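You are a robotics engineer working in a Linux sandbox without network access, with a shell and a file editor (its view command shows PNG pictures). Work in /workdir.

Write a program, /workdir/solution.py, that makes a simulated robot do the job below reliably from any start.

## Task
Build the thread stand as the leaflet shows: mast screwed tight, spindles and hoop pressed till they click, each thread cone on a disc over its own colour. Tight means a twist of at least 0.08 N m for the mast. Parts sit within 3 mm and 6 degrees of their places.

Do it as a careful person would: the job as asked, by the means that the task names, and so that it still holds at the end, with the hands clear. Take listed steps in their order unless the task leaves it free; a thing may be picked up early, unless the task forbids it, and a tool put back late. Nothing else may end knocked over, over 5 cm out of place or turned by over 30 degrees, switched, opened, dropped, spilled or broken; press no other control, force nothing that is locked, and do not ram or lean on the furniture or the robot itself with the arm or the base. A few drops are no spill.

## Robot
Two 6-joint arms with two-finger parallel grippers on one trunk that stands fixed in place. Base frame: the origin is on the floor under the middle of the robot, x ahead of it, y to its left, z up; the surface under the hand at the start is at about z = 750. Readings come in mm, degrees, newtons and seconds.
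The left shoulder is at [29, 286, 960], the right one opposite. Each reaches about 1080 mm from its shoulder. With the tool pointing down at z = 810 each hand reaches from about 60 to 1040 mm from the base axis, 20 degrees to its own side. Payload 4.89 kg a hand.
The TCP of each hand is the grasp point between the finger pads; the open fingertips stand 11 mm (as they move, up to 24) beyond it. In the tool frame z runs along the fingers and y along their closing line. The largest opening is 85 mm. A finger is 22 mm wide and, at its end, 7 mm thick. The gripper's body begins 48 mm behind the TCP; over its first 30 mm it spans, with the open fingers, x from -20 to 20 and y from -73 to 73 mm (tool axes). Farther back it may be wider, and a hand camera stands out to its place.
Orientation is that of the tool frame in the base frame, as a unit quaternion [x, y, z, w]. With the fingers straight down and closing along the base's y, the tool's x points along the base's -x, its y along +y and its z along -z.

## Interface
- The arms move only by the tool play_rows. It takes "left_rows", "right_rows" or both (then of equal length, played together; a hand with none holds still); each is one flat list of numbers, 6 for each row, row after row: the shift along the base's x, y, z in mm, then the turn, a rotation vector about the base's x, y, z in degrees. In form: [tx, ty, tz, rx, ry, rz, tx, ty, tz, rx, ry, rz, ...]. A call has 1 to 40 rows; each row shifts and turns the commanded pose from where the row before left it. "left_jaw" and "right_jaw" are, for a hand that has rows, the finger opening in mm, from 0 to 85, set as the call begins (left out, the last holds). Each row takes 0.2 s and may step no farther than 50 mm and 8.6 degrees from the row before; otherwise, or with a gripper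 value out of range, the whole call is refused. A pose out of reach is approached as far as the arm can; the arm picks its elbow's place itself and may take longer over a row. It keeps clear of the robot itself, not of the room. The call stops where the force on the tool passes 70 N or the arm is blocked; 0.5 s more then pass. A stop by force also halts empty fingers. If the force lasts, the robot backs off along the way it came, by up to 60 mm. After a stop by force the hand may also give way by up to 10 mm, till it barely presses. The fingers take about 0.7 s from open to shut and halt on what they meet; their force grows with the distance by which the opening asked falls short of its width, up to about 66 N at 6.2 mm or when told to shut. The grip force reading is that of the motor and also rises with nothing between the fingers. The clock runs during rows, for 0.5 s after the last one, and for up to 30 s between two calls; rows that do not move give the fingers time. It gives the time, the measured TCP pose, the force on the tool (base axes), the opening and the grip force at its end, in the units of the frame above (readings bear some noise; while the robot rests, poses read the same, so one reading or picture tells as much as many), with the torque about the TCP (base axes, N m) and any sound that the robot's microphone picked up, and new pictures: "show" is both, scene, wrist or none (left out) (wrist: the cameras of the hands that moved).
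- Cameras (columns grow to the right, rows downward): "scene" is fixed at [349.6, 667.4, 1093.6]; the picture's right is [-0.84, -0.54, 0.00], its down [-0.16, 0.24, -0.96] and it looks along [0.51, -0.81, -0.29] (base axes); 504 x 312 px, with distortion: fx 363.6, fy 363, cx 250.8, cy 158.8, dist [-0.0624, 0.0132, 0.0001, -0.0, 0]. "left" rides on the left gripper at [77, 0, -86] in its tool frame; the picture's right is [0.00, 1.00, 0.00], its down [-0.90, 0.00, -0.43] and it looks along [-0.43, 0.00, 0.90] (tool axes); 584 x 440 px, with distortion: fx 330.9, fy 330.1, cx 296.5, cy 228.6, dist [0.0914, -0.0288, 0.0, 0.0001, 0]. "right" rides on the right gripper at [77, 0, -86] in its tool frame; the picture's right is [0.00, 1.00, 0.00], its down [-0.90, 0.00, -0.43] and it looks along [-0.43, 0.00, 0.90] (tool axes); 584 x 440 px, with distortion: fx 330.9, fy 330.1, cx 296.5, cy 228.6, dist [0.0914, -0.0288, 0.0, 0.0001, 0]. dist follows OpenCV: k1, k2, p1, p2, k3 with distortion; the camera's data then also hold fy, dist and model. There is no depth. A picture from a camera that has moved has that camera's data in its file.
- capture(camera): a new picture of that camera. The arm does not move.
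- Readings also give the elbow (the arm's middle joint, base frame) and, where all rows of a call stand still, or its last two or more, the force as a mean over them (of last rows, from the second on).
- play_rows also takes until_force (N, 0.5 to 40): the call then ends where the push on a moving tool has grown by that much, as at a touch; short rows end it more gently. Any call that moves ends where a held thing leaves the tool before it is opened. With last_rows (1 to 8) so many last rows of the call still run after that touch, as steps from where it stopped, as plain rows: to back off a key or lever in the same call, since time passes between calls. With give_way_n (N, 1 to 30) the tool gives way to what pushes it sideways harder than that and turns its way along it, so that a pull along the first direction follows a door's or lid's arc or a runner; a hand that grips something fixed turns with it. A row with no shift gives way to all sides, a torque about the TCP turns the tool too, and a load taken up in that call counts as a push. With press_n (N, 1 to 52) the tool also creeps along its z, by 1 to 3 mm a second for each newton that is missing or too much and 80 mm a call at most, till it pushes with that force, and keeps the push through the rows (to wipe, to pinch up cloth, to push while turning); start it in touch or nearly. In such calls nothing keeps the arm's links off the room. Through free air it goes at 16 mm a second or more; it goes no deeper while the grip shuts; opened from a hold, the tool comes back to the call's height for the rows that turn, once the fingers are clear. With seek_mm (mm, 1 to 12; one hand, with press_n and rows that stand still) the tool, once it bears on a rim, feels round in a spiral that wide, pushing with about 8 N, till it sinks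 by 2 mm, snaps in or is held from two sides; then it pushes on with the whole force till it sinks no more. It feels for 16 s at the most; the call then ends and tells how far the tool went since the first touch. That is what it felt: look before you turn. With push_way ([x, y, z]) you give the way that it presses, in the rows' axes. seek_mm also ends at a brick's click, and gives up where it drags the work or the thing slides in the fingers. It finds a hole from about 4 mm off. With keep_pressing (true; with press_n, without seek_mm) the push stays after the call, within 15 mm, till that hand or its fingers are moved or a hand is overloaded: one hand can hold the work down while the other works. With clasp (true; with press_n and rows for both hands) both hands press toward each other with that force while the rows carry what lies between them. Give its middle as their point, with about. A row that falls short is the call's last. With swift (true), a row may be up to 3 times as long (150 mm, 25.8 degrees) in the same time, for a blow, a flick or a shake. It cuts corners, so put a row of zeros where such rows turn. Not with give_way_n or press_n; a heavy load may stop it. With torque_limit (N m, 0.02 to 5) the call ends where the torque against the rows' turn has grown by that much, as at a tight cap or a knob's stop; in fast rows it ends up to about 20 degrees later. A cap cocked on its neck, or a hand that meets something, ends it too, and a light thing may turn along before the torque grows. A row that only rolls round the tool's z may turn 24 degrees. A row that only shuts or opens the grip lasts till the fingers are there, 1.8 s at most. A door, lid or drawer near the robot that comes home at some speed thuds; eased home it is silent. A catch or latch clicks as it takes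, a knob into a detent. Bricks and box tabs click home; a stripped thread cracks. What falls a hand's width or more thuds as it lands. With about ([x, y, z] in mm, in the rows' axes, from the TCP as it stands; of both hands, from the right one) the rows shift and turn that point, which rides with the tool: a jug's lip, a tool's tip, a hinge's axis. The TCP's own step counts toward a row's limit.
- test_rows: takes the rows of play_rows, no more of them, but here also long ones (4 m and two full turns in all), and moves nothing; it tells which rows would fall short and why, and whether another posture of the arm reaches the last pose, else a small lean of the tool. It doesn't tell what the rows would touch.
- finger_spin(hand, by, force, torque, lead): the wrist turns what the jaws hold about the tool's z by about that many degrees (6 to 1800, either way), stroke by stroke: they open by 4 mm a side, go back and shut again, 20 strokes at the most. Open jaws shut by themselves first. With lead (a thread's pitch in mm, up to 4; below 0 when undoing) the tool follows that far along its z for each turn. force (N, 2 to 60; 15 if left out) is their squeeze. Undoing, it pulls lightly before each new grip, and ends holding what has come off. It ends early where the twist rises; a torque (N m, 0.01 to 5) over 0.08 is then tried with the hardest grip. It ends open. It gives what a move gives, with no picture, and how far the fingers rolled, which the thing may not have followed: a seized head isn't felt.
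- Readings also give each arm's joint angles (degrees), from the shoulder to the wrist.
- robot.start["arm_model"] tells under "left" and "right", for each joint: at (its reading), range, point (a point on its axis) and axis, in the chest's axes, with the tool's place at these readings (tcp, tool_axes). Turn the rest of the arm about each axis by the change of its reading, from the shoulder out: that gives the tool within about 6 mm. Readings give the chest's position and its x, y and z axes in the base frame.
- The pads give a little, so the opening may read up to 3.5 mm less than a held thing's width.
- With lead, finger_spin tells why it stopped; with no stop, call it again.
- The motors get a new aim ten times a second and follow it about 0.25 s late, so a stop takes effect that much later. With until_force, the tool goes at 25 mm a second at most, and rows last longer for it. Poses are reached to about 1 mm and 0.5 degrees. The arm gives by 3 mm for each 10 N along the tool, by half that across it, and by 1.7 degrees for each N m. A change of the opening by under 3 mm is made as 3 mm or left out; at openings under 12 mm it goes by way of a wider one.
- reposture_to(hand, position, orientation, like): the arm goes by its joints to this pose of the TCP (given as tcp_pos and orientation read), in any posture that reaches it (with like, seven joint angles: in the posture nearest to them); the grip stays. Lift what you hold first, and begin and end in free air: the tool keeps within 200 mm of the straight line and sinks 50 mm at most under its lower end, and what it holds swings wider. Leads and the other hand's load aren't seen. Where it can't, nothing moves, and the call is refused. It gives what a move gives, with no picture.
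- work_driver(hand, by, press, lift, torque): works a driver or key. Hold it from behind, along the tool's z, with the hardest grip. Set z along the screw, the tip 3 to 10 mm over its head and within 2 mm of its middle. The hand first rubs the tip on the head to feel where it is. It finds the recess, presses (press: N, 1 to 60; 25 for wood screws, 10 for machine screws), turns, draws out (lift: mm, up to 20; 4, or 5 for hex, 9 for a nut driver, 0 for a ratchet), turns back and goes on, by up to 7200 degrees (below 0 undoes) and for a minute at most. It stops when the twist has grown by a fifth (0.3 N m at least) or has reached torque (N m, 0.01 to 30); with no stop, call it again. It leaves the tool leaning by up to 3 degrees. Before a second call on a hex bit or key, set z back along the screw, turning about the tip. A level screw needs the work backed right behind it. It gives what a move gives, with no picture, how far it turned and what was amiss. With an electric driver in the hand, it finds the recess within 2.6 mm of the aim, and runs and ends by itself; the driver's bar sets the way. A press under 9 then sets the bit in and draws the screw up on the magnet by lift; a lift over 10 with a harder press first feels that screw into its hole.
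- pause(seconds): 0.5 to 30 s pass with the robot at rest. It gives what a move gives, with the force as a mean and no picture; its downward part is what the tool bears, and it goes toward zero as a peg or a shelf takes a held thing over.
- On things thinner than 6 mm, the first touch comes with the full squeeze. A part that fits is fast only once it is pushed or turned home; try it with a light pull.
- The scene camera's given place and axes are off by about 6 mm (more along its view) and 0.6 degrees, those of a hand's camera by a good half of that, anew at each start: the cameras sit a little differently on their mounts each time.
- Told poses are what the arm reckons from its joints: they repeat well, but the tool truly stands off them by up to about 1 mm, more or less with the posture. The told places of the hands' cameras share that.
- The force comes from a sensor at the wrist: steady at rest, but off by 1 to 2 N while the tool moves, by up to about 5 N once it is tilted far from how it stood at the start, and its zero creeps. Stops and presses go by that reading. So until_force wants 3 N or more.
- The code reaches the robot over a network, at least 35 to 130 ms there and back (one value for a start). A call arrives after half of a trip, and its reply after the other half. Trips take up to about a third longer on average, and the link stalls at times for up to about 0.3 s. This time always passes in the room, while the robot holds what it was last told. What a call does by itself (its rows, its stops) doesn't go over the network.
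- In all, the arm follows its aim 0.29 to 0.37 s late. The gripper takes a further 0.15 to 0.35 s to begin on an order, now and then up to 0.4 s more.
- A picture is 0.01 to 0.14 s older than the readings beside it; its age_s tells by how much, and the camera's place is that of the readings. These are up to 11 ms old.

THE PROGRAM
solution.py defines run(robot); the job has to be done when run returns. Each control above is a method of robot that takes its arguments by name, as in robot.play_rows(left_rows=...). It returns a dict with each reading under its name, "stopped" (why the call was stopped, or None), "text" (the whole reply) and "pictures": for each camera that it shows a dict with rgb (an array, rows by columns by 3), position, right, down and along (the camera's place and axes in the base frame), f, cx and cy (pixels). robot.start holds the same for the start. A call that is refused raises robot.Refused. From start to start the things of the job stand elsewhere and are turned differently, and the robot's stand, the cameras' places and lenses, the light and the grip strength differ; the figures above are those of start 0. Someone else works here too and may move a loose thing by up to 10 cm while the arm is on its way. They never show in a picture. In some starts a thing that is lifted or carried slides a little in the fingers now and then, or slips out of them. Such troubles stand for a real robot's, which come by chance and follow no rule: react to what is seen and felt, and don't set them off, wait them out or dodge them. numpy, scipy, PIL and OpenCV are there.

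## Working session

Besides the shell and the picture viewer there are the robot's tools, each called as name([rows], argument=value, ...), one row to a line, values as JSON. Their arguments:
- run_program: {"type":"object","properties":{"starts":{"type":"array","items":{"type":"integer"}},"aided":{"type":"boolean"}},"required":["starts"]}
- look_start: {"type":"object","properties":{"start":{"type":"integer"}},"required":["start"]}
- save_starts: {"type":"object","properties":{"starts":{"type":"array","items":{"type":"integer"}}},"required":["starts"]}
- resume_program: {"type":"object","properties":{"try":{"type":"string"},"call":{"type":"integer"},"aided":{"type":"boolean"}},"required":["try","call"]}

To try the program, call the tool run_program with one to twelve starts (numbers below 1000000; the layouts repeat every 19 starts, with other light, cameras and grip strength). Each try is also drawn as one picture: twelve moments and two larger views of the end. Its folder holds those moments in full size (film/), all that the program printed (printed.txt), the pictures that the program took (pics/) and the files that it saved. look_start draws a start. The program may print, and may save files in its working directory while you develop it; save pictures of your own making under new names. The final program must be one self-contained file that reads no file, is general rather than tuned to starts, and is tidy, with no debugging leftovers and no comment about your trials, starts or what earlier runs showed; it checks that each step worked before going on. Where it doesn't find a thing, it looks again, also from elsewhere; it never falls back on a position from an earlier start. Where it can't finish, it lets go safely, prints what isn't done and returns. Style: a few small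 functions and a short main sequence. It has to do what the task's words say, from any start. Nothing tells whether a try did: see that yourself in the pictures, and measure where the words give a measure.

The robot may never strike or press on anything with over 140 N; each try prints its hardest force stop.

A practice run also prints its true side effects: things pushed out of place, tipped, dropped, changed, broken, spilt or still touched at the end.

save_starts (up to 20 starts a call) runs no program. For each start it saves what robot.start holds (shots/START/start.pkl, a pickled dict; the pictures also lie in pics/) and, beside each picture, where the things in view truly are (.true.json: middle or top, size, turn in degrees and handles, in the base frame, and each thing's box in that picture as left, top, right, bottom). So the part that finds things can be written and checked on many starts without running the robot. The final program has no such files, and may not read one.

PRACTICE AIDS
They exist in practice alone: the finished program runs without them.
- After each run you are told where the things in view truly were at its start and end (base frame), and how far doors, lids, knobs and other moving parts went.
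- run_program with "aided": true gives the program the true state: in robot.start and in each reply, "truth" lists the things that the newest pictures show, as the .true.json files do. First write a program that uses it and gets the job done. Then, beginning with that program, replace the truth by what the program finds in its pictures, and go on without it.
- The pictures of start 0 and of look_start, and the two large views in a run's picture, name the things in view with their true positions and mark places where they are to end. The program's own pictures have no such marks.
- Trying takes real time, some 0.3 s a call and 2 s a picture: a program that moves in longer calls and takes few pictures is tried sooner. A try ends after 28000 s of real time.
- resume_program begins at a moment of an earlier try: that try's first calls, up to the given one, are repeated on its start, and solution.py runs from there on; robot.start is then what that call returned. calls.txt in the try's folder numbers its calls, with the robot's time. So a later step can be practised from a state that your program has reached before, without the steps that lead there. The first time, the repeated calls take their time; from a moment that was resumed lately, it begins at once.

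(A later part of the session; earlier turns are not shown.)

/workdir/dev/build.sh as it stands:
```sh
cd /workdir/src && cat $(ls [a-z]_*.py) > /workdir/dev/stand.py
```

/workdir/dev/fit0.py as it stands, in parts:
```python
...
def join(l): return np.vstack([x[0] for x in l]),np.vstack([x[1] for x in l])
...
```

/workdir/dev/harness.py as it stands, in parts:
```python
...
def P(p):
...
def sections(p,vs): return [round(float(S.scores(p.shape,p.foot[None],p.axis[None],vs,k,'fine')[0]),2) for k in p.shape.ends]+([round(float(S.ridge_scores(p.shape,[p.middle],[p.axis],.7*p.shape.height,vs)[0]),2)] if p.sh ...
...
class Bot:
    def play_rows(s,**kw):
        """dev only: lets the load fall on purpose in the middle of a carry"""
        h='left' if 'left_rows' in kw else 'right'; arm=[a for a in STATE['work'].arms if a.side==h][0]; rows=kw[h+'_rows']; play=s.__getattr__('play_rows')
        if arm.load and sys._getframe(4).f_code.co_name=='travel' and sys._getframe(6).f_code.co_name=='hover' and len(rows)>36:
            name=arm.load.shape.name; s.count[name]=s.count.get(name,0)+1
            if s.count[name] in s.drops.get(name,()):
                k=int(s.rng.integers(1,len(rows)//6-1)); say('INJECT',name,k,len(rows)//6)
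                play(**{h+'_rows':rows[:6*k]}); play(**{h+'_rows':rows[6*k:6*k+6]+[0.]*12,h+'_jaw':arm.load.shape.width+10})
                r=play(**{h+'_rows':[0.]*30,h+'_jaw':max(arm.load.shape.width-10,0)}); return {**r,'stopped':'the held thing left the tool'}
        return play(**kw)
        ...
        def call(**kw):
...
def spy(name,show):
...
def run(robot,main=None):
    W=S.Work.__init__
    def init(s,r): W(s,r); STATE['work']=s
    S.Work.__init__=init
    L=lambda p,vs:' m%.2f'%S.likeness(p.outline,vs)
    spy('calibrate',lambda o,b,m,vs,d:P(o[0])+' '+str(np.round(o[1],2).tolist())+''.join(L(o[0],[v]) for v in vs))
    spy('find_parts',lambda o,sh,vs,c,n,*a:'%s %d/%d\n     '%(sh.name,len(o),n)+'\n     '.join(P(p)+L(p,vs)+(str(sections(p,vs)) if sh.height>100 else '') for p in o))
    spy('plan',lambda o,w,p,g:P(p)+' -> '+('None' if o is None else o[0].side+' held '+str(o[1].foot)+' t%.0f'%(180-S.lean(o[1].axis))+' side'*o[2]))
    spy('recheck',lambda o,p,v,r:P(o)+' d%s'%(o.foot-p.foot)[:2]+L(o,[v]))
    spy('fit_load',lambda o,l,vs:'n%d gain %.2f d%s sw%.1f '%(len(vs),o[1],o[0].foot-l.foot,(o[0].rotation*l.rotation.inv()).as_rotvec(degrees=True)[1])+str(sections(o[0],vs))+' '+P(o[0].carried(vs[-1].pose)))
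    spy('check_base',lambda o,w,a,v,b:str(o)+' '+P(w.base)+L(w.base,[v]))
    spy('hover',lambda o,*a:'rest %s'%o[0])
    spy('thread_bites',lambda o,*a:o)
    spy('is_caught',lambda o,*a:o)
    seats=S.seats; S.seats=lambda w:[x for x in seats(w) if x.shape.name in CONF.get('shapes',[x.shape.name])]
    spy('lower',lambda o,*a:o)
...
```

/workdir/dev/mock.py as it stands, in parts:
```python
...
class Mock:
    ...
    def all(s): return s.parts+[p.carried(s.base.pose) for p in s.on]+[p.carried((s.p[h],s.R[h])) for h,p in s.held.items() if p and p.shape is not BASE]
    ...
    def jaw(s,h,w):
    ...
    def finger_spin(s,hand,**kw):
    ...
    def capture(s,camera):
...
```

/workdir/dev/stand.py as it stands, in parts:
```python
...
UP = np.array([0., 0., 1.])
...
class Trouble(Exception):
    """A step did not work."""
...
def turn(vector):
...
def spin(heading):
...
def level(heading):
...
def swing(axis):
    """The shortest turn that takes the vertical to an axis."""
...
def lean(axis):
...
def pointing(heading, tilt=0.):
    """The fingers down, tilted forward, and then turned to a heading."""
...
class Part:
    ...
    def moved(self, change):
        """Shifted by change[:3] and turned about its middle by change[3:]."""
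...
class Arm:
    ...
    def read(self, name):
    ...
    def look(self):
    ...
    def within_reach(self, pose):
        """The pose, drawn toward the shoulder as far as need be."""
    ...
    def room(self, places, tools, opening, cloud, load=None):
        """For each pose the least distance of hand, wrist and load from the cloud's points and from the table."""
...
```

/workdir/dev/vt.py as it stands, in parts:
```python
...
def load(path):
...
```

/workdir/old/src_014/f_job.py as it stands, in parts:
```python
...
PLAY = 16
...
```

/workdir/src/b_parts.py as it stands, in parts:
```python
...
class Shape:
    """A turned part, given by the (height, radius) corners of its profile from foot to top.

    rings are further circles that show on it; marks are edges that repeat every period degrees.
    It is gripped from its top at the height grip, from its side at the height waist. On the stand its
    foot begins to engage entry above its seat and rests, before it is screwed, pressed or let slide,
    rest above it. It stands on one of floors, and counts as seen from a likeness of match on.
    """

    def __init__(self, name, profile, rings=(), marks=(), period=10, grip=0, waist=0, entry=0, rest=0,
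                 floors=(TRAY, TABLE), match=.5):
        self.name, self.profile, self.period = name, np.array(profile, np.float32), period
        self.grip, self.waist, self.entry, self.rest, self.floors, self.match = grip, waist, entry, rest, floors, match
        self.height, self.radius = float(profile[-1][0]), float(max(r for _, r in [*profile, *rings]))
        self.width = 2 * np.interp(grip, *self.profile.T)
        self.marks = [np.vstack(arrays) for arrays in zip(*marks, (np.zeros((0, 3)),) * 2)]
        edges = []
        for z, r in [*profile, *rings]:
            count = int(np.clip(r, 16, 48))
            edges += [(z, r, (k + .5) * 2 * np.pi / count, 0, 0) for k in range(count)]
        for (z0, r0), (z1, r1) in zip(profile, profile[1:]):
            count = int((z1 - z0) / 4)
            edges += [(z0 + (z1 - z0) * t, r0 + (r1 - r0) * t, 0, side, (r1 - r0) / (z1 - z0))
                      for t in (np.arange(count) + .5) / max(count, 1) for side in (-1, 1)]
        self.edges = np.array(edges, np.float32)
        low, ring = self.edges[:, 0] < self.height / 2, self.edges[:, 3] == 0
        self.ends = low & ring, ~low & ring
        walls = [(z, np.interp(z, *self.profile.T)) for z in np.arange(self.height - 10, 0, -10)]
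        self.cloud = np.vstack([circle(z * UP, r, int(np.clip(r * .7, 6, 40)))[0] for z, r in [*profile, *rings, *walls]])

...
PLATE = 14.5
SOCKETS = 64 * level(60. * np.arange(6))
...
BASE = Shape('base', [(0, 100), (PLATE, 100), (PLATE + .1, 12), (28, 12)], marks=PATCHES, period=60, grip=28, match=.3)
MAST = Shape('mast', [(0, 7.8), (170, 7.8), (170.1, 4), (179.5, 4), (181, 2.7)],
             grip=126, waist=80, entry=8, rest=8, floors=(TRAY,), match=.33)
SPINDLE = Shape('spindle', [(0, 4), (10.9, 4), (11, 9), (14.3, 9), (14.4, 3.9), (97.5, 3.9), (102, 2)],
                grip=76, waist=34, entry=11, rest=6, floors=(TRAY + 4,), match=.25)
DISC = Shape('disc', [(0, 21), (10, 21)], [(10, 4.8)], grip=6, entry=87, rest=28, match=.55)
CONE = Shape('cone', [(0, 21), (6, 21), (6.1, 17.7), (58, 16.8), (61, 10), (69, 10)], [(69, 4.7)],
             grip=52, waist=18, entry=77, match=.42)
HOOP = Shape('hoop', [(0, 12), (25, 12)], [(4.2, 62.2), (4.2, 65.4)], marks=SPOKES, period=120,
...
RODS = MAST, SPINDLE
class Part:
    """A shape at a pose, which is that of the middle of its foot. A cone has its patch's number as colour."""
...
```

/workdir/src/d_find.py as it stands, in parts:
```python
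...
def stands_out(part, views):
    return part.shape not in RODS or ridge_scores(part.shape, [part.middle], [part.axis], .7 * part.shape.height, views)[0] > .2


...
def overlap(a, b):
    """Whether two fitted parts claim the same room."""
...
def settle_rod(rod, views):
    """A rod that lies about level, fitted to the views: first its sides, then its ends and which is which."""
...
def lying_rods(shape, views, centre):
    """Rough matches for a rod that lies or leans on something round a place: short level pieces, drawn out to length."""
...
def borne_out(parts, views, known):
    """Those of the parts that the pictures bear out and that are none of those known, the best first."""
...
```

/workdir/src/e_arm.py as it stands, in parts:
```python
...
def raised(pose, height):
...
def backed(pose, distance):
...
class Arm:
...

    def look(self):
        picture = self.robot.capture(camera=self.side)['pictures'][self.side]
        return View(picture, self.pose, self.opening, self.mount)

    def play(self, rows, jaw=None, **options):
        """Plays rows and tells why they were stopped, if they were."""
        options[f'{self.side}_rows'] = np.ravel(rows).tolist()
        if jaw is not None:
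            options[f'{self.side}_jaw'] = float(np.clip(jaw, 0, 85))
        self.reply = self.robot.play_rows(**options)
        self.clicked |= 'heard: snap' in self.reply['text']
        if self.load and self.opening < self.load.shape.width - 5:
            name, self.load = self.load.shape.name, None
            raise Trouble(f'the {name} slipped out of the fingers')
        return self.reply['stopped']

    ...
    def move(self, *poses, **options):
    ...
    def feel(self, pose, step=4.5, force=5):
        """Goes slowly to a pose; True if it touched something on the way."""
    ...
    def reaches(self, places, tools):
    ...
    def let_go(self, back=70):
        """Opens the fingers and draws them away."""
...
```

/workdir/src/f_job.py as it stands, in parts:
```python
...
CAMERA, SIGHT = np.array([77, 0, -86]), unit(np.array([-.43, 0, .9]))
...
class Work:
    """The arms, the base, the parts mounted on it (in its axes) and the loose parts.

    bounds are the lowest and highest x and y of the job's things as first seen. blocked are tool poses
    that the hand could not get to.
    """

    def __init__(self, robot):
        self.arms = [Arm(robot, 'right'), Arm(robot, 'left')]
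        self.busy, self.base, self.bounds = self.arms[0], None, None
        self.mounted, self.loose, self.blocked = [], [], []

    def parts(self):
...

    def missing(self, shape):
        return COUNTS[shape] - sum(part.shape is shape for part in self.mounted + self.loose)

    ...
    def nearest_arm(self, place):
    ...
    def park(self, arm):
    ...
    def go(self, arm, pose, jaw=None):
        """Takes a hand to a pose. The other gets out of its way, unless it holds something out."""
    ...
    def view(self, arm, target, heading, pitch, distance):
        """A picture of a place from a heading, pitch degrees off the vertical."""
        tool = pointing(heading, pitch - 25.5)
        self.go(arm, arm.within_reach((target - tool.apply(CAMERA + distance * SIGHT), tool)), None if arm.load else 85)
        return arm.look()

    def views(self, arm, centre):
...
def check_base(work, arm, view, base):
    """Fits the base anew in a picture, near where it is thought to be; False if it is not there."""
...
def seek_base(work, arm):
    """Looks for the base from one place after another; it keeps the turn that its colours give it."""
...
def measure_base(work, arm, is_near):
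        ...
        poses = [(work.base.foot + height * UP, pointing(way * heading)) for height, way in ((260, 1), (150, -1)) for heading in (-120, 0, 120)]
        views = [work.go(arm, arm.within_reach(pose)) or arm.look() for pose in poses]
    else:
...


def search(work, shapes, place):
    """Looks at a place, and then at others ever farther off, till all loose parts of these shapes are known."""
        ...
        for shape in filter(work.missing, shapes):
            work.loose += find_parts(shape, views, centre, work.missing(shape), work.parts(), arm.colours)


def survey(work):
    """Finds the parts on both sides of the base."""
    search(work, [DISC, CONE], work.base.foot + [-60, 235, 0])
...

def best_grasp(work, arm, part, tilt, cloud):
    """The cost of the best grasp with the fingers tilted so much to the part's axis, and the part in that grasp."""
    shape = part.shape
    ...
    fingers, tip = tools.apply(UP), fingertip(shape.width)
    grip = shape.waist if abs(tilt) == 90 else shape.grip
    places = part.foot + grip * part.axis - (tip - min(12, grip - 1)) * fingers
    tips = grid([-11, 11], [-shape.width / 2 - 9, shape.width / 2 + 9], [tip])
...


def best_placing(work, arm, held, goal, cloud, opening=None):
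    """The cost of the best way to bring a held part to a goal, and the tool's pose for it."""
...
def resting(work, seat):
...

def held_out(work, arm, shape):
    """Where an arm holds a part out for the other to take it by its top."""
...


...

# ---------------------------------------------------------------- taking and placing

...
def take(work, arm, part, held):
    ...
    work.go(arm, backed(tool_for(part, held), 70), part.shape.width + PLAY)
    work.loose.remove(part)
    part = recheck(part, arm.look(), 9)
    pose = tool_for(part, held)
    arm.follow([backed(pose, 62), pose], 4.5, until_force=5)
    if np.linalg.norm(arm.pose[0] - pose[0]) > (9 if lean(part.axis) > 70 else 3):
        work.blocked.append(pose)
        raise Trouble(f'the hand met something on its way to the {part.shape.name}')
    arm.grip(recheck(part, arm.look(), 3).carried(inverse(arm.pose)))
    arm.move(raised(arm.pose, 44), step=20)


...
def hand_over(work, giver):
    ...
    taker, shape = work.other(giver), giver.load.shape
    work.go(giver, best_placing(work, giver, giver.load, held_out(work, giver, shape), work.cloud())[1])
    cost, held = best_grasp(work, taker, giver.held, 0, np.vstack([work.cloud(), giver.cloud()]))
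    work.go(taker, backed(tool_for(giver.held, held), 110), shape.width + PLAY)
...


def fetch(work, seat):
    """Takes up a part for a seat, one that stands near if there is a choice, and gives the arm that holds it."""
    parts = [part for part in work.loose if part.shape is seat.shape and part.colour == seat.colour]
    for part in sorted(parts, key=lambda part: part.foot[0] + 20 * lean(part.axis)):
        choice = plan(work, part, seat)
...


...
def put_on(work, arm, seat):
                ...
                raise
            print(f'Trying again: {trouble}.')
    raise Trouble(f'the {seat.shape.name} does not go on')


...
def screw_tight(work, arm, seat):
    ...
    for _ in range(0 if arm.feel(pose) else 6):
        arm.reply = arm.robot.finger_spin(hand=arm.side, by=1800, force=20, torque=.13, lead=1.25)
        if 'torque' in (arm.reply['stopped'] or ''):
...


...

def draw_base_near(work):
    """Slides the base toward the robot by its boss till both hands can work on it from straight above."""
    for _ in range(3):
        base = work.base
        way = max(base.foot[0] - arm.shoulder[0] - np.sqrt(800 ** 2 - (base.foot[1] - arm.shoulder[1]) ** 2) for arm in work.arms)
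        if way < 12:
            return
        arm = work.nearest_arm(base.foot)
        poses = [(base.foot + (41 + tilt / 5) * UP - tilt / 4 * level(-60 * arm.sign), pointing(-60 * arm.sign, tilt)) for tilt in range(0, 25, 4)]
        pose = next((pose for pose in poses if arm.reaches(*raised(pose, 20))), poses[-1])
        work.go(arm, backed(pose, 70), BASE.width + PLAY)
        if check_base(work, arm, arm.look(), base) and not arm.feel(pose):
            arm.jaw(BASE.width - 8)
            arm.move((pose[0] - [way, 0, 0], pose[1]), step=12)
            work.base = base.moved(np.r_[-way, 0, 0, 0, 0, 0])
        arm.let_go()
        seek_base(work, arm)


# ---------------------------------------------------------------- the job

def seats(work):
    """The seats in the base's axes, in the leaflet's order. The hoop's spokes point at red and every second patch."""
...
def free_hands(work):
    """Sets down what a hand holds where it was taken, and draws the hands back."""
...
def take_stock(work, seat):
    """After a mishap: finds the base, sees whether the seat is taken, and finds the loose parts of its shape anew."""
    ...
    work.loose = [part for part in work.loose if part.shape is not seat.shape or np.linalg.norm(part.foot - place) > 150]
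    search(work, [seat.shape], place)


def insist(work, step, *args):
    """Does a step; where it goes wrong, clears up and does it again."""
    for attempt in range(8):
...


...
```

View /workdir/tmp/a.png

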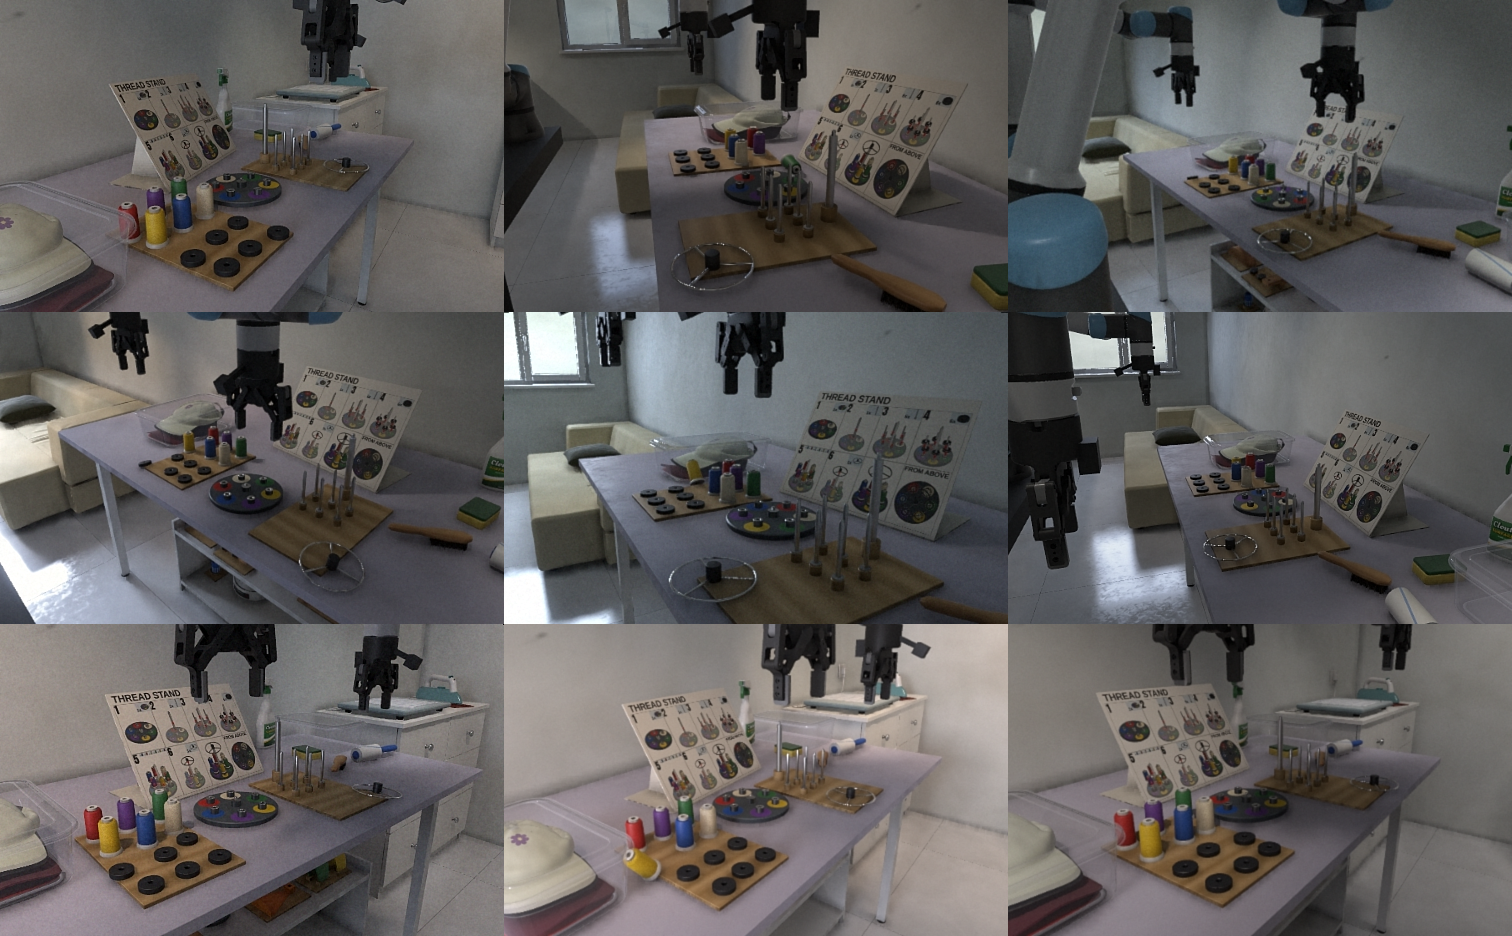

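```bash
cd /workdir; python3 - <<'E'
p='src/f_job.py'; s=open(p).read()
s=s.replace('''        """A picture of a place from a heading, pitch degrees off the vertical."""
        tool = pointing(heading, pitch - 25.5)
        self.go(arm, arm.within_reach((target - tool.apply(CAMERA + distance * SIGHT), tool)), None if arm.load else 85)
        return arm.look()
''','''        """A picture of a place from a heading, pitch degrees off the vertical, from that distance or where there is room."""
        tools = pointing(np.full(10, heading), pitch - 25.5)
        places = target - tools.apply(CAMERA + np.outer(distance + 20 * np.arange(10), SIGHT))
        places = np.array([arm.within_reach(pose)[0] for pose in zip(places, tools)])
        nearest = np.argmax(np.minimum(arm.room(places, tools, 85, self.cloud(), arm.load), 30))
        return self.look_from(arm, (places[nearest], tools[nearest]))

    def look_from(self, arm, pose):
        self.go(arm, arm.within_reach(pose), None if arm.load else 85)
        return arm.look()
''')
s=s.replace("views = [work.go(arm, arm.within_reach(pose)) or arm.look() for pose in poses]","views = [work.look_from(arm, pose) for pose in poses]")
s=s.replace('''def search(work, shapes, place):''','''def find_lying(work, arm, shape, views, centre):
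    """Takes a close look from all sides at whatever may be a missing rod that lies round a place."""
    for rod in lying_rods(shape, views, centre) if work.missing(shape) else []:
        if work.missing(shape) and not any(overlap(rod, part) for part in work.parts()):
            close = [work.view(arm, rod.middle, heading, pitch, 270) for heading, pitch in ((-70, 30), (0, 45), (0, 8), (70, 30))]
            work.loose += borne_out([settle_rod(rod, close)], close, work.parts())


def search(work, shapes, place):''')
s=s.replace('''work.parts(), arm.colours)

''','''work.parts(), arm.colours)
        for shape in set(shapes) & set(RODS):
            find_lying(work, arm, shape, views, centre)

''')
s=s.replace('''def best_grasp(work, arm, part, tilt, cloud):
    """The cost of the best grasp with the fingers tilted so much to the part's axis, and the part in that grasp."""''','''def best_grasp(work, arm, part, grip, tilt, cloud):
    """The cost of the best grasp at a height on a part, with the fingers so tilted to its axis, and the part in that grasp."""''')
s=s.replace('''    grip = shape.waist if abs(tilt) == 90 else shape.grip
''','')
a=s.index('def held_out'); b=s.index('# ---------------------------------------------------------------- taking')
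s=s[:a]+'''def held_out(work, arm, held):
    """Where an arm holds a part out for the other to take it by its top, so that both hands lean alike."""
    axis = turn([arm.sign * (180 - lean(held.axis)) / 2, 0, 0]).apply(UP)
    return Part(held.shape, [work.base.foot[0] - 60, 0, 1020] - axis * held.shape.height / 2, swing(axis))


def plan(work, part, seat):
    """The arm and the grasp that suit best to take a part, and whether it is then handed over; or None."""
    shape, cloud, best = part.shape, work.cloud(without=part), (np.inf, None)
    grasps = [(tilt / 2, shape.grip, tilt) for tilt in (0, 8, 16, 25, 35, 45)]
    grasps += [(10 + 3 * k + abs(tilt - 90) / 5, waist, tilt) for k, waist in enumerate(shape.waists) for tilt in (90, 75, 105, 118)
               if lean(part.axis) > 25]
    for (cost, grip, tilt), way, arm in itertools.product(sorted(grasps), (1, -1), work.arms):
        by_side = tilt > 45
        cost += 10 * (arm is not work.nearest_arm(part.foot))
        if cost < best[0]:
            grasping, held = best_grasp(work, arm, part, grip, way * tilt, cloud)
            cost += grasping
        if cost < best[0]:
            cost += best_placing(work, arm, held, held_out(work, arm, held) if by_side else resting(work, seat), cloud)[0]
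            best = min(best, (cost, (arm, held, by_side)), key=lambda option: option[0])
    return best[1]


'''+s[b:]
s=s.replace("held_out(work, giver, shape), work.cloud())","held_out(work, giver, giver.load), work.cloud())")
s=s.replace("best_grasp(work, taker, giver.held, 0, np","best_grasp(work, taker, giver.held, shape.grip, 0, np")
s=s.replace('''    for part in sorted(parts, key=lambda part: part.foot[0] + 20 * lean(part.axis)):''','''    for part in sorted(parts, key=lambda part: (np.linalg.norm(part.middle - work.base.middle) > 130, part.foot[0] + 20 * lean(part.axis))):''')
s=s.replace('''"""Takes up a part for a seat, one that stands near if there is a choice, and gives the arm that holds it."""''','''"""Takes up a part for a seat, first one that lies on the base, then one that stands near; gives the arm that holds it."""''')
open(p,'w').write(s)
p='src/b_parts.py'; s=open(p).read()
s=s.replace("grip=0, waist=0, entry","grip=0, waists=(), entry").replace("self.grip, self.waist, self.entry, self.rest, self.floors, self.match = grip, waist,","self.grip, self.waists, self.entry, self.rest, self.floors, self.match = grip, waists,")
s=s.replace("at the height waist.","at one of the heights waists.").replace("waist=80","waists=(80, 55, 30)").replace("waist=34","waists=(34, 46, 28)").replace("waist=18","waists=(18,)")
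open(p,'w').write(s)
p='src/d_find.py'; s=open(p).read()
s=s.replace("[part.axis], .7 * part.shape.height, views)[0] > .2","[part.axis], .7 * part.shape.height, views)[0] > .1")
open(p,'w').write(s)
E
sh dev/build.sh; cat > dev/p1.py <<'E'
"""feasibility of taking parts that lie on the base"""
from tv import *
import pickle
class R: pass
R.start=pickle.load(open('/workdir/shots/0/start.pkl','rb'))
rng=np.random.default_rng(0); sh={'spindle':SPINDLE,'cone':CONE,'disc':DISC,'mast':MAST}[sys.argv[1]]
from scipy.spatial import cKDTree
res={}
for trial in range(int(sys.argv[2])):
    w=Work(R); w.base=Part(BASE,[750,rng.uniform(-40,40),750],spin(rng.uniform(0,60))); w.bounds=np.array([480,-380]),np.array([900,380]); k=int(rng.integers(0,6))
    w.mounted=[] if sh is MAST else [Part(MAST,28*UP)]+[Part(SPINDLE,s+16*UP) for s in (SOCKETS[:k] if sh is SPINDLE else SOCKETS)]
    if sh in(DISC,CONE): w.mounted+=[Part(DISC,s+31*UP) for s in (SOCKETS[:k] if sh is DISC else SOCKETS)]
    if sh is CONE: w.mounted+=[Part(CONE,s+41*UP) for s in SOCKETS[:k]]
    seat=Part(sh,SOCKETS[k]*(sh is not MAST)+{MAST:28,SPINDLE:16,DISC:31,CONE:41}[sh]*UP)
    cl=w.cloud(); cl=cl[cl[:,2]>766]
    for _ in range(5000):
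        ax=level(rng.uniform(0,360)) if sh is not DISC else UP; r=130*np.sqrt(rng.uniform()); m=w.base.foot+r*level(rng.uniform(0,360))+(PLATE+(5 if sh is DISC else 6 if sh is SPINDLE else sh.radius))*UP
        p=Part(sh,m-ax*sh.height/2,swing(ax)); l=cl-p.foot; h=l@ax; d=np.linalg.norm(l-h[:,None]*ax,axis=1)
        if not ((d<np.interp(h,*sh.profile.T,left=-9,right=-9)+2)).any(): break
    w.loose=[p]; c=plan(w,p,seat); key=None if c is None else ('side' if c[2] else 'top')+'%.0f'%(180-lean(c[1].axis))
    res.setdefault(key,[]).append((k,int(r)))
for k,v in res.items(): print(k,len(v),v if k is None else '')
E
(dev/py dev/p1.py spindle 60 > tmp/p1.txt & dev/py dev/p1.py cone 30; dev/py dev/p1.py disc 30; dev/py dev/p1.py mast 20; wait; echo; cat tmp/p1.txt)
```

```text
side90 27 
top35 1 
side105 1 
side75 1 
top0 7 
top8 18 
top16 1 
None 4 [(1, 63), (0, 39), (3, 85), (2, 61)]
side90 20 

side90 40 
None 12 [(0, 21), (5, 63), (0, 39), (5, 78), (2, 88), (5, 83), (1, 110), (3, 33), (3, 57), (4, 81), (5, 88), (0, 75)]
side105 4 
side75 4 
```

```bash
cd /workdir; echo '{"shapes":["mast","spindle"],"drop":{"spindle":[2,5],"mast":[1,1]},"seed":0}' > dev/conf.json; (timeout 560 dev/py dev/mock.py 3 > tmp/m1.txt 2>&1 &  timeout 560 dev/py dev/mock.py 8 ; wait; cat tmp/m1.txt); grep -a "INJECT\|PRINT\|MOCK\|^plan" tmp/m8_-1_0/log.txt | cut -c1-200 | head -40
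```

```text
t149 Trying again: the right hand did not get to its place: the held thing left the tool.
t267 Trying again: the spindle slipped out of the fingers.
t301 Trying again: the spindle slipped out of the fingers.
layout 8 -1 0 parts 20 mounted 7 FAIL sim 345 tight 0
t171 Trying again: the right hand did not get to its place: the held thing left the tool.
t221 Trying again: the spindle slipped out of the fingers.
t310 Trying again: the spindle slipped out of the fingers.
layout 3 -1 0 parts 20 mounted 7 FAIL sim 376 tight 0
plan mast[ 784.5 -250.0  758.0] l0 h0 -> right held [ -0.0   0.0 138.4] t0 
INJECT mast 1 13
MOCK set down mast[ 785.0 -250.0  806.0] l0 h0
PRINT Trying again: the right hand did not get to its place: the held thing left the tool.
plan spindle[ 664.8 -300.0  762.0] l0 h0 -> right held [ 0.0  0.0 88.5] t0 
plan spindle[ 664.8 -200.1  762.0] l0 h0 -> right held [ 0.0  0.0 88.5] t0 
plan spindle[ 664.9 -250.0  762.0] l0 h0 -> right held [ 0.0  0.0 88.5] t0 
plan spindle[ 719.7 -200.1  762.0] l0 h0 -> right held [ 0.0  0.0 88.5] t0 
INJECT spindle 10 16
PRINT Trying again: the spindle slipped out of the fingers.
plan spindle[ 719.7 -299.9  762.0] l0 h0 -> right held [-0.0 -0.0 88.5] t0 
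INJECT spindle 17 22
PRINT Trying again: the spindle slipped out of the fingers.
plan spindle[ 719.8 -250.0  762.0] l0 h-0 -> right held [ 0.0 -0.0 88.5] t0 
```

```bash
cd /workdir; python3 - <<'E'
p='src/e_arm.py'; s=open(p).read()
s=s.replace('''    def look(self):
        picture = self.robot.capture(camera=self.side)['pictures'][self.side]
''','''    def call(self, control, **arguments):
        try:
            return getattr(self.robot, control)(**arguments)
        except self.robot.Refused as refusal:
            raise Trouble(f'{control} was refused: {refusal}') from refusal

    def look(self):
        picture = self.call('capture', camera=self.side)['pictures'][self.side]
''')
s=s.replace("self.robot.play_rows(**options)","self.call('play_rows', **options)")
open(p,'w').write(s)
p='src/f_job.py'; s=open(p).read()
s=s.replace("arm.robot.finger_spin(hand=arm.side,","arm.call('finger_spin', hand=arm.side,")
a=s.index('def draw_base_near'); b=s.index('# ---------------------------------------------------------------- the job')
s=s[:a]+'''def draw_base_near(work):
    """Slides the base toward the robot, by its boss or its mast, till both hands can work on it from straight above."""
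    height, width = (188, MAST.width) if work.mounted else (41, BASE.width)
    for _ in range(3):
        base, arm = work.base, work.nearest_arm(work.base.foot)
        way = max(base.foot[0] - x - np.sqrt(800 ** 2 - (base.foot[1] - y) ** 2) for x, y, _ in (arm.shoulder for arm in work.arms))
        if way < 12:
            return
        heading = -60 * arm.sign
        poses = [(base.foot + (height + tilt / 5) * UP - tilt / 4 * level(heading), pointing(heading, tilt)) for tilt in range(0, 25, 4)]
        pose = next((pose for pose in poses if arm.reaches(*raised(pose, 20))), poses[-1])
        work.go(arm, backed(pose, 70), width + PLAY)
        if check_base(work, arm, arm.look(), base) and not arm.feel(pose):
            arm.jaw(width - 8)
            arm.move((pose[0] - [way, 0, 0], pose[1]), step=12)
            work.base = base.moved(np.r_[-way, 0, 0, 0, 0, 0])
        arm.let_go()
        seek_base(work, arm)


'''+s[b:]
s=s.replace('''    search(work, [seat.shape], place)

''','''    search(work, [seat.shape], place)
    if seat not in work.mounted:
        draw_base_near(work)

''')
a=s.index('def insist')
s=s[:a]+'''def withdraw(work):
    free_hands(work)
    for arm in work.arms:
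        work.park(arm)


def insist(work, step, *args):
    """Does a step; where it goes wrong, clears up and does it again. False if it never works."""
    for attempt in range(8):
        try:
            if attempt:
                free_hands(work)
            if attempt and step is mount:
                take_stock(work, *args)
            step(work, *args)
            return True
        except Trouble as trouble:
            print(f'Trouble: {trouble}.')
    return False


def prepare(work):
    """Calibrates the cameras, finds everything and brings the base within easy reach."""
    right, left = work.arms
    steps = [(measure_base, right, False), (measure_base, left, False), (survey,), (draw_base_near,),
             (measure_base, left, True), (measure_base, right, True)]
    return all(insist(work, *step) for step in steps)


def run(robot):
    work = Work(robot)
    if prepare(work):
        left = list(itertools.dropwhile(lambda seat: insist(work, mount, seat), seats(work)))
        print(f'Not mounted: {", ".join(seat.shape.name for seat in left)}.' if left else 'The stand is built.')
    else:
        print('Nothing is mounted: the base could not be made ready.')
    insist(work, withdraw)
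'''
s=s.replace("print(f'Trying again: {trouble}.')","print(f'Trouble: {trouble}.')")
open(p,'w').write(s)
p='dev/harness.py'; s=open(p).read()
s=s.replace("_getframe(4)","_getframe(5)").replace("_getframe(6)","_getframe(7)")
s=s.replace("    spy('plan',","    spy('lying_rods',lambda o,sh,vs,c:' | '.join(P(p) for p in o))\n    spy('settle_rod',lambda o,r,vs:P(o)+L(o,vs)+str(sections(o,vs))+' axis%s'%np.round(o.axis,2).tolist())\n    spy('plan',")
open(p,'w').write(s)
E
sh dev/build.sh; cat solution.py; timeout 560 dev/py dev/mock.py 8 3; grep -a "INJECT\|PRINT\|MOCK\|^plan\|settle_rod\|lying_rods\|Error" tmp/m8_3_0/log.txt | cut -c1-200 | head -40
```

```text
import sys; sys.path.insert(0,'/workdir/dev')
from harness import run
t149 Trouble: the right hand did not get to its place: the held thing left the tool.
t192 Trouble: the spindle slipped out of the fingers.
t296 Trouble: the spindle slipped out of the fingers.
t429 Trouble: the fingers did not get hold of the spindle.
t474 Trouble: the spindle is not where it was.
t664 Trouble: the fingers did not get hold of the spindle.
t786 Trouble: the fingers did not get hold of the spindle.
t894 Trouble: the fingers did not get hold of the spindle.
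t1001 Trouble: the fingers did not get hold of the spindle.
t1108 Trouble: the fingers did not get hold of the spindle.
t1108 Not mounted: spindle, spindle, spindle, spindle.
layout 8 3 0 parts 20 mounted 3 FAIL sim 1117 tight 35
plan mast[ 784.5 -250.0  758.0] l0 h0 -> right held [ -0.0   0.0 138.4] t0 
INJECT mast 1 13
MOCK set down mast[ 785.0 -250.0  806.0] l0 h0
PRINT Trouble: the right hand did not get to its place: the held thing left the tool.
plan spindle[ 664.8 -300.0  762.0] l0 h0 -> right held [ 0.0  0.0 88.5] t0 
MOCK dropped spindle[ 657.5 -375.9  766.2] l90 h0 [0.1 1.0 0.0]
PRINT Trouble: the spindle slipped out of the fingers.
lying_rods spindle[ 657.7 -372.6  765.9] l90 h0 | spindle[ 624.3 -271.4  744.4] l65 h0 | spindle[ 574.2 -359.1  787.4] l115 h0 | spindle[ 588.7 -227.1  766.7] l100 h0 (6.2s)
settle_rod spindle[ 657.4 -375.9  766.2] l90 h0 m0.74[0.6, 0.37, 0.8] axis[0.1, 0.99, 0.0] (2.2s)
plan spindle[ 664.9 -250.0  762.0] l0 h0 -> right held [ 0.0  0.0 88.5] t0 
plan spindle[ 664.9 -200.0  762.0] l0 h0 -> right held [ 0.0  0.0 88.5] t0 
plan spindle[ 719.9 -250.0  762.0] l0 h0 -> right held [-0.0  0.0 88.5] t0 
INJECT spindle 10 17
MOCK set down spindle[590.3 -48.0 806.0] l0 h-42
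MOCK room 0.0
MOCK room 0.0
MOCK room 0.0
PRINT Trouble: the spindle slipped out of the fingers.
MOCK room 0.11636829376220703
MOCK room 0.11636829376220703
MOCK room 0.11636829376220703
MOCK room 0.11636829376220703
MOCK room 0.11636829376220703
MOCK room 0.11636829376220703
MOCK room 0.363555908203125
lying_rods spindle[ 598.8 -236.2  749.6] l75 h0 | spindle[ 619.0 -286.0  751.3] l65 h0 (7.6s)
settle_rod spindle[ 493.4 -215.9  780.6] l107 h0 m0.18[0.18, -0.12, 0.48] axis[0.95, -0.13, -0.29] (2.0s)
settle_rod spindle[ 558.6 -209.6  779.0] l109 h1 m0.12[-0.01, -0.02, 0.51] axis[0.67, -0.67, -0.32] (1.9s)
lying_rods spindle[ 622.5 -286.3  745.3] l65 h0 | spindle[ 594.4 -234.4  746.6] l70 h0 (7.1s)
settle_rod spindle[ 632.9 -284.7  749.8] l79 h-1 m0.14[-0.02, 0.01, 0.56] axis[-0.69, 0.7, 0.19] (2.1s)
settle_rod spindle[ 624.0 -242.6  749.1] l78 h1 m0.11[-0.01, -0.03, 0.55] axis[-0.95, 0.26, 0.2] (1.8s)
lying_rods  (7.9s)
plan spindle[664.9  26.9 762.0] l0 h0 -> left held [ 0.0  0.0 88.5] t0 (0.8s)
PRINT Trouble: the fingers did not get hold of the spindle.
plan spindle[593.7 -62.2 762.0] l0 h0 -> right held [10.6 -0.0 87.7] t8 
MOCK room 0.0
MOCK room 0.0
MOCK room 0.0
PRINT Trouble: the spindle is not where it was.
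lying_rods spindle[ 621.8 -280.7  746.6] l70 h0 | spindle[ 591.0 -231.0  752.7] l75 h0 (7.7s)
```

```bash
cd /workdir; python3 - <<'E'
p='src/f_job.py'; s=open(p).read()
s=s.replace('''blocked are tool poses
    that the hand could not get to.
''','''blocked are tool poses
    that the hand could not get to, and missed are parts that it went for in vain.
''')
s=s.replace("self.mounted, self.loose, self.blocked = [], [], []","self.mounted, self.loose, self.blocked, self.missed = [], [], [], []")
s=s.replace('''    def missing(self, shape):''','''    def known(self):
        """What need not be found: the parts, and what twice turned out not to be there."""
        return self.parts() + [part for part in self.missed if sum(overlap(part, other) for other in self.missed) > 1]

    def missing(self, shape):''')
s=s.replace("for part in work.parts()):\n            close","for part in work.known()):\n            close")
s=s.replace("close, work.parts())","close, work.known())")
s=s.replace("work.missing(shape), work.parts(), arm.colours)","work.missing(shape), work.known(), arm.colours)")
s=s.replace('''            find_lying(work, arm, shape, views, centre)
''','''            find_lying(work, arm, shape, views, centre)
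    work.missed = []
''')
s=s.replace('''    work.loose.remove(part)
''','''    work.loose.remove(part)
    work.missed.append(Part(part.shape, *part.pose))
''')
s=s.replace('''        work.blocked.append(pose)
''','''        work.blocked.append(pose)
        work.missed.pop()
''')
s=s.replace('''    arm.move(raised(arm.pose, 44), step=20)
''','''    work.missed.pop()
    arm.move(raised(arm.pose, 44), step=20)
''')
open(p,'w').write(s)
E
sh dev/build.sh; dev/py -c "import stand" ; grep -n "def take" -A 18 src/f_job.py | head -30
```

```text
242:def take(work, arm, part, held):
243-    """Grips a loose part as planned and lifts it."""
244-    work.go(arm, backed(tool_for(part, held), 70), part.shape.width + PLAY)
245-    work.loose.remove(part)
246-    work.missed.append(Part(part.shape, *part.pose))
247-    part = recheck(part, arm.look(), 9)
248-    pose = tool_for(part, held)
249-    arm.follow([backed(pose, 62), pose], 4.5, until_force=5)
250-    if np.linalg.norm(arm.pose[0] - pose[0]) > (9 if lean(part.axis) > 70 else 3):
251-        work.blocked.append(pose)
252-        work.missed.pop()
253-        raise Trouble(f'the hand met something on its way to the {part.shape.name}')
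254-    arm.grip(recheck(part, arm.look(), 3).carried(inverse(arm.pose)))
255-    work.missed.pop()
256-    arm.move(raised(arm.pose, 44), step=20)
257-
258-
259-def has_slid(arm, view):
260-    return fit_load(arm.load, [view.riding()])[1] > .12
--
456:def take_stock(work, seat):
457-    """After a mishap: finds the base, sees whether the seat is taken, and finds the loose parts of its shape anew."""
458-    place = work.busy.pose[0] * [1, 1, 0] + TABLE * UP
459-    arm = work.nearest_arm(work.base.foot)
460-    seek_base(work, arm)
461-    work.mounted = [part for part in work.mounted if part is not seat]
462-    work.mounted += [seat] * int(is_on(work, seat, work.views(arm, work.base.foot - [30, 0, 0])))
463-    work.loose = [part for part in work.loose if part.shape is not seat.shape or np.linalg.norm(part.foot - place) > 150]
464-    search(work, [seat.shape], place)
465-    if seat not in work.mounted:
```

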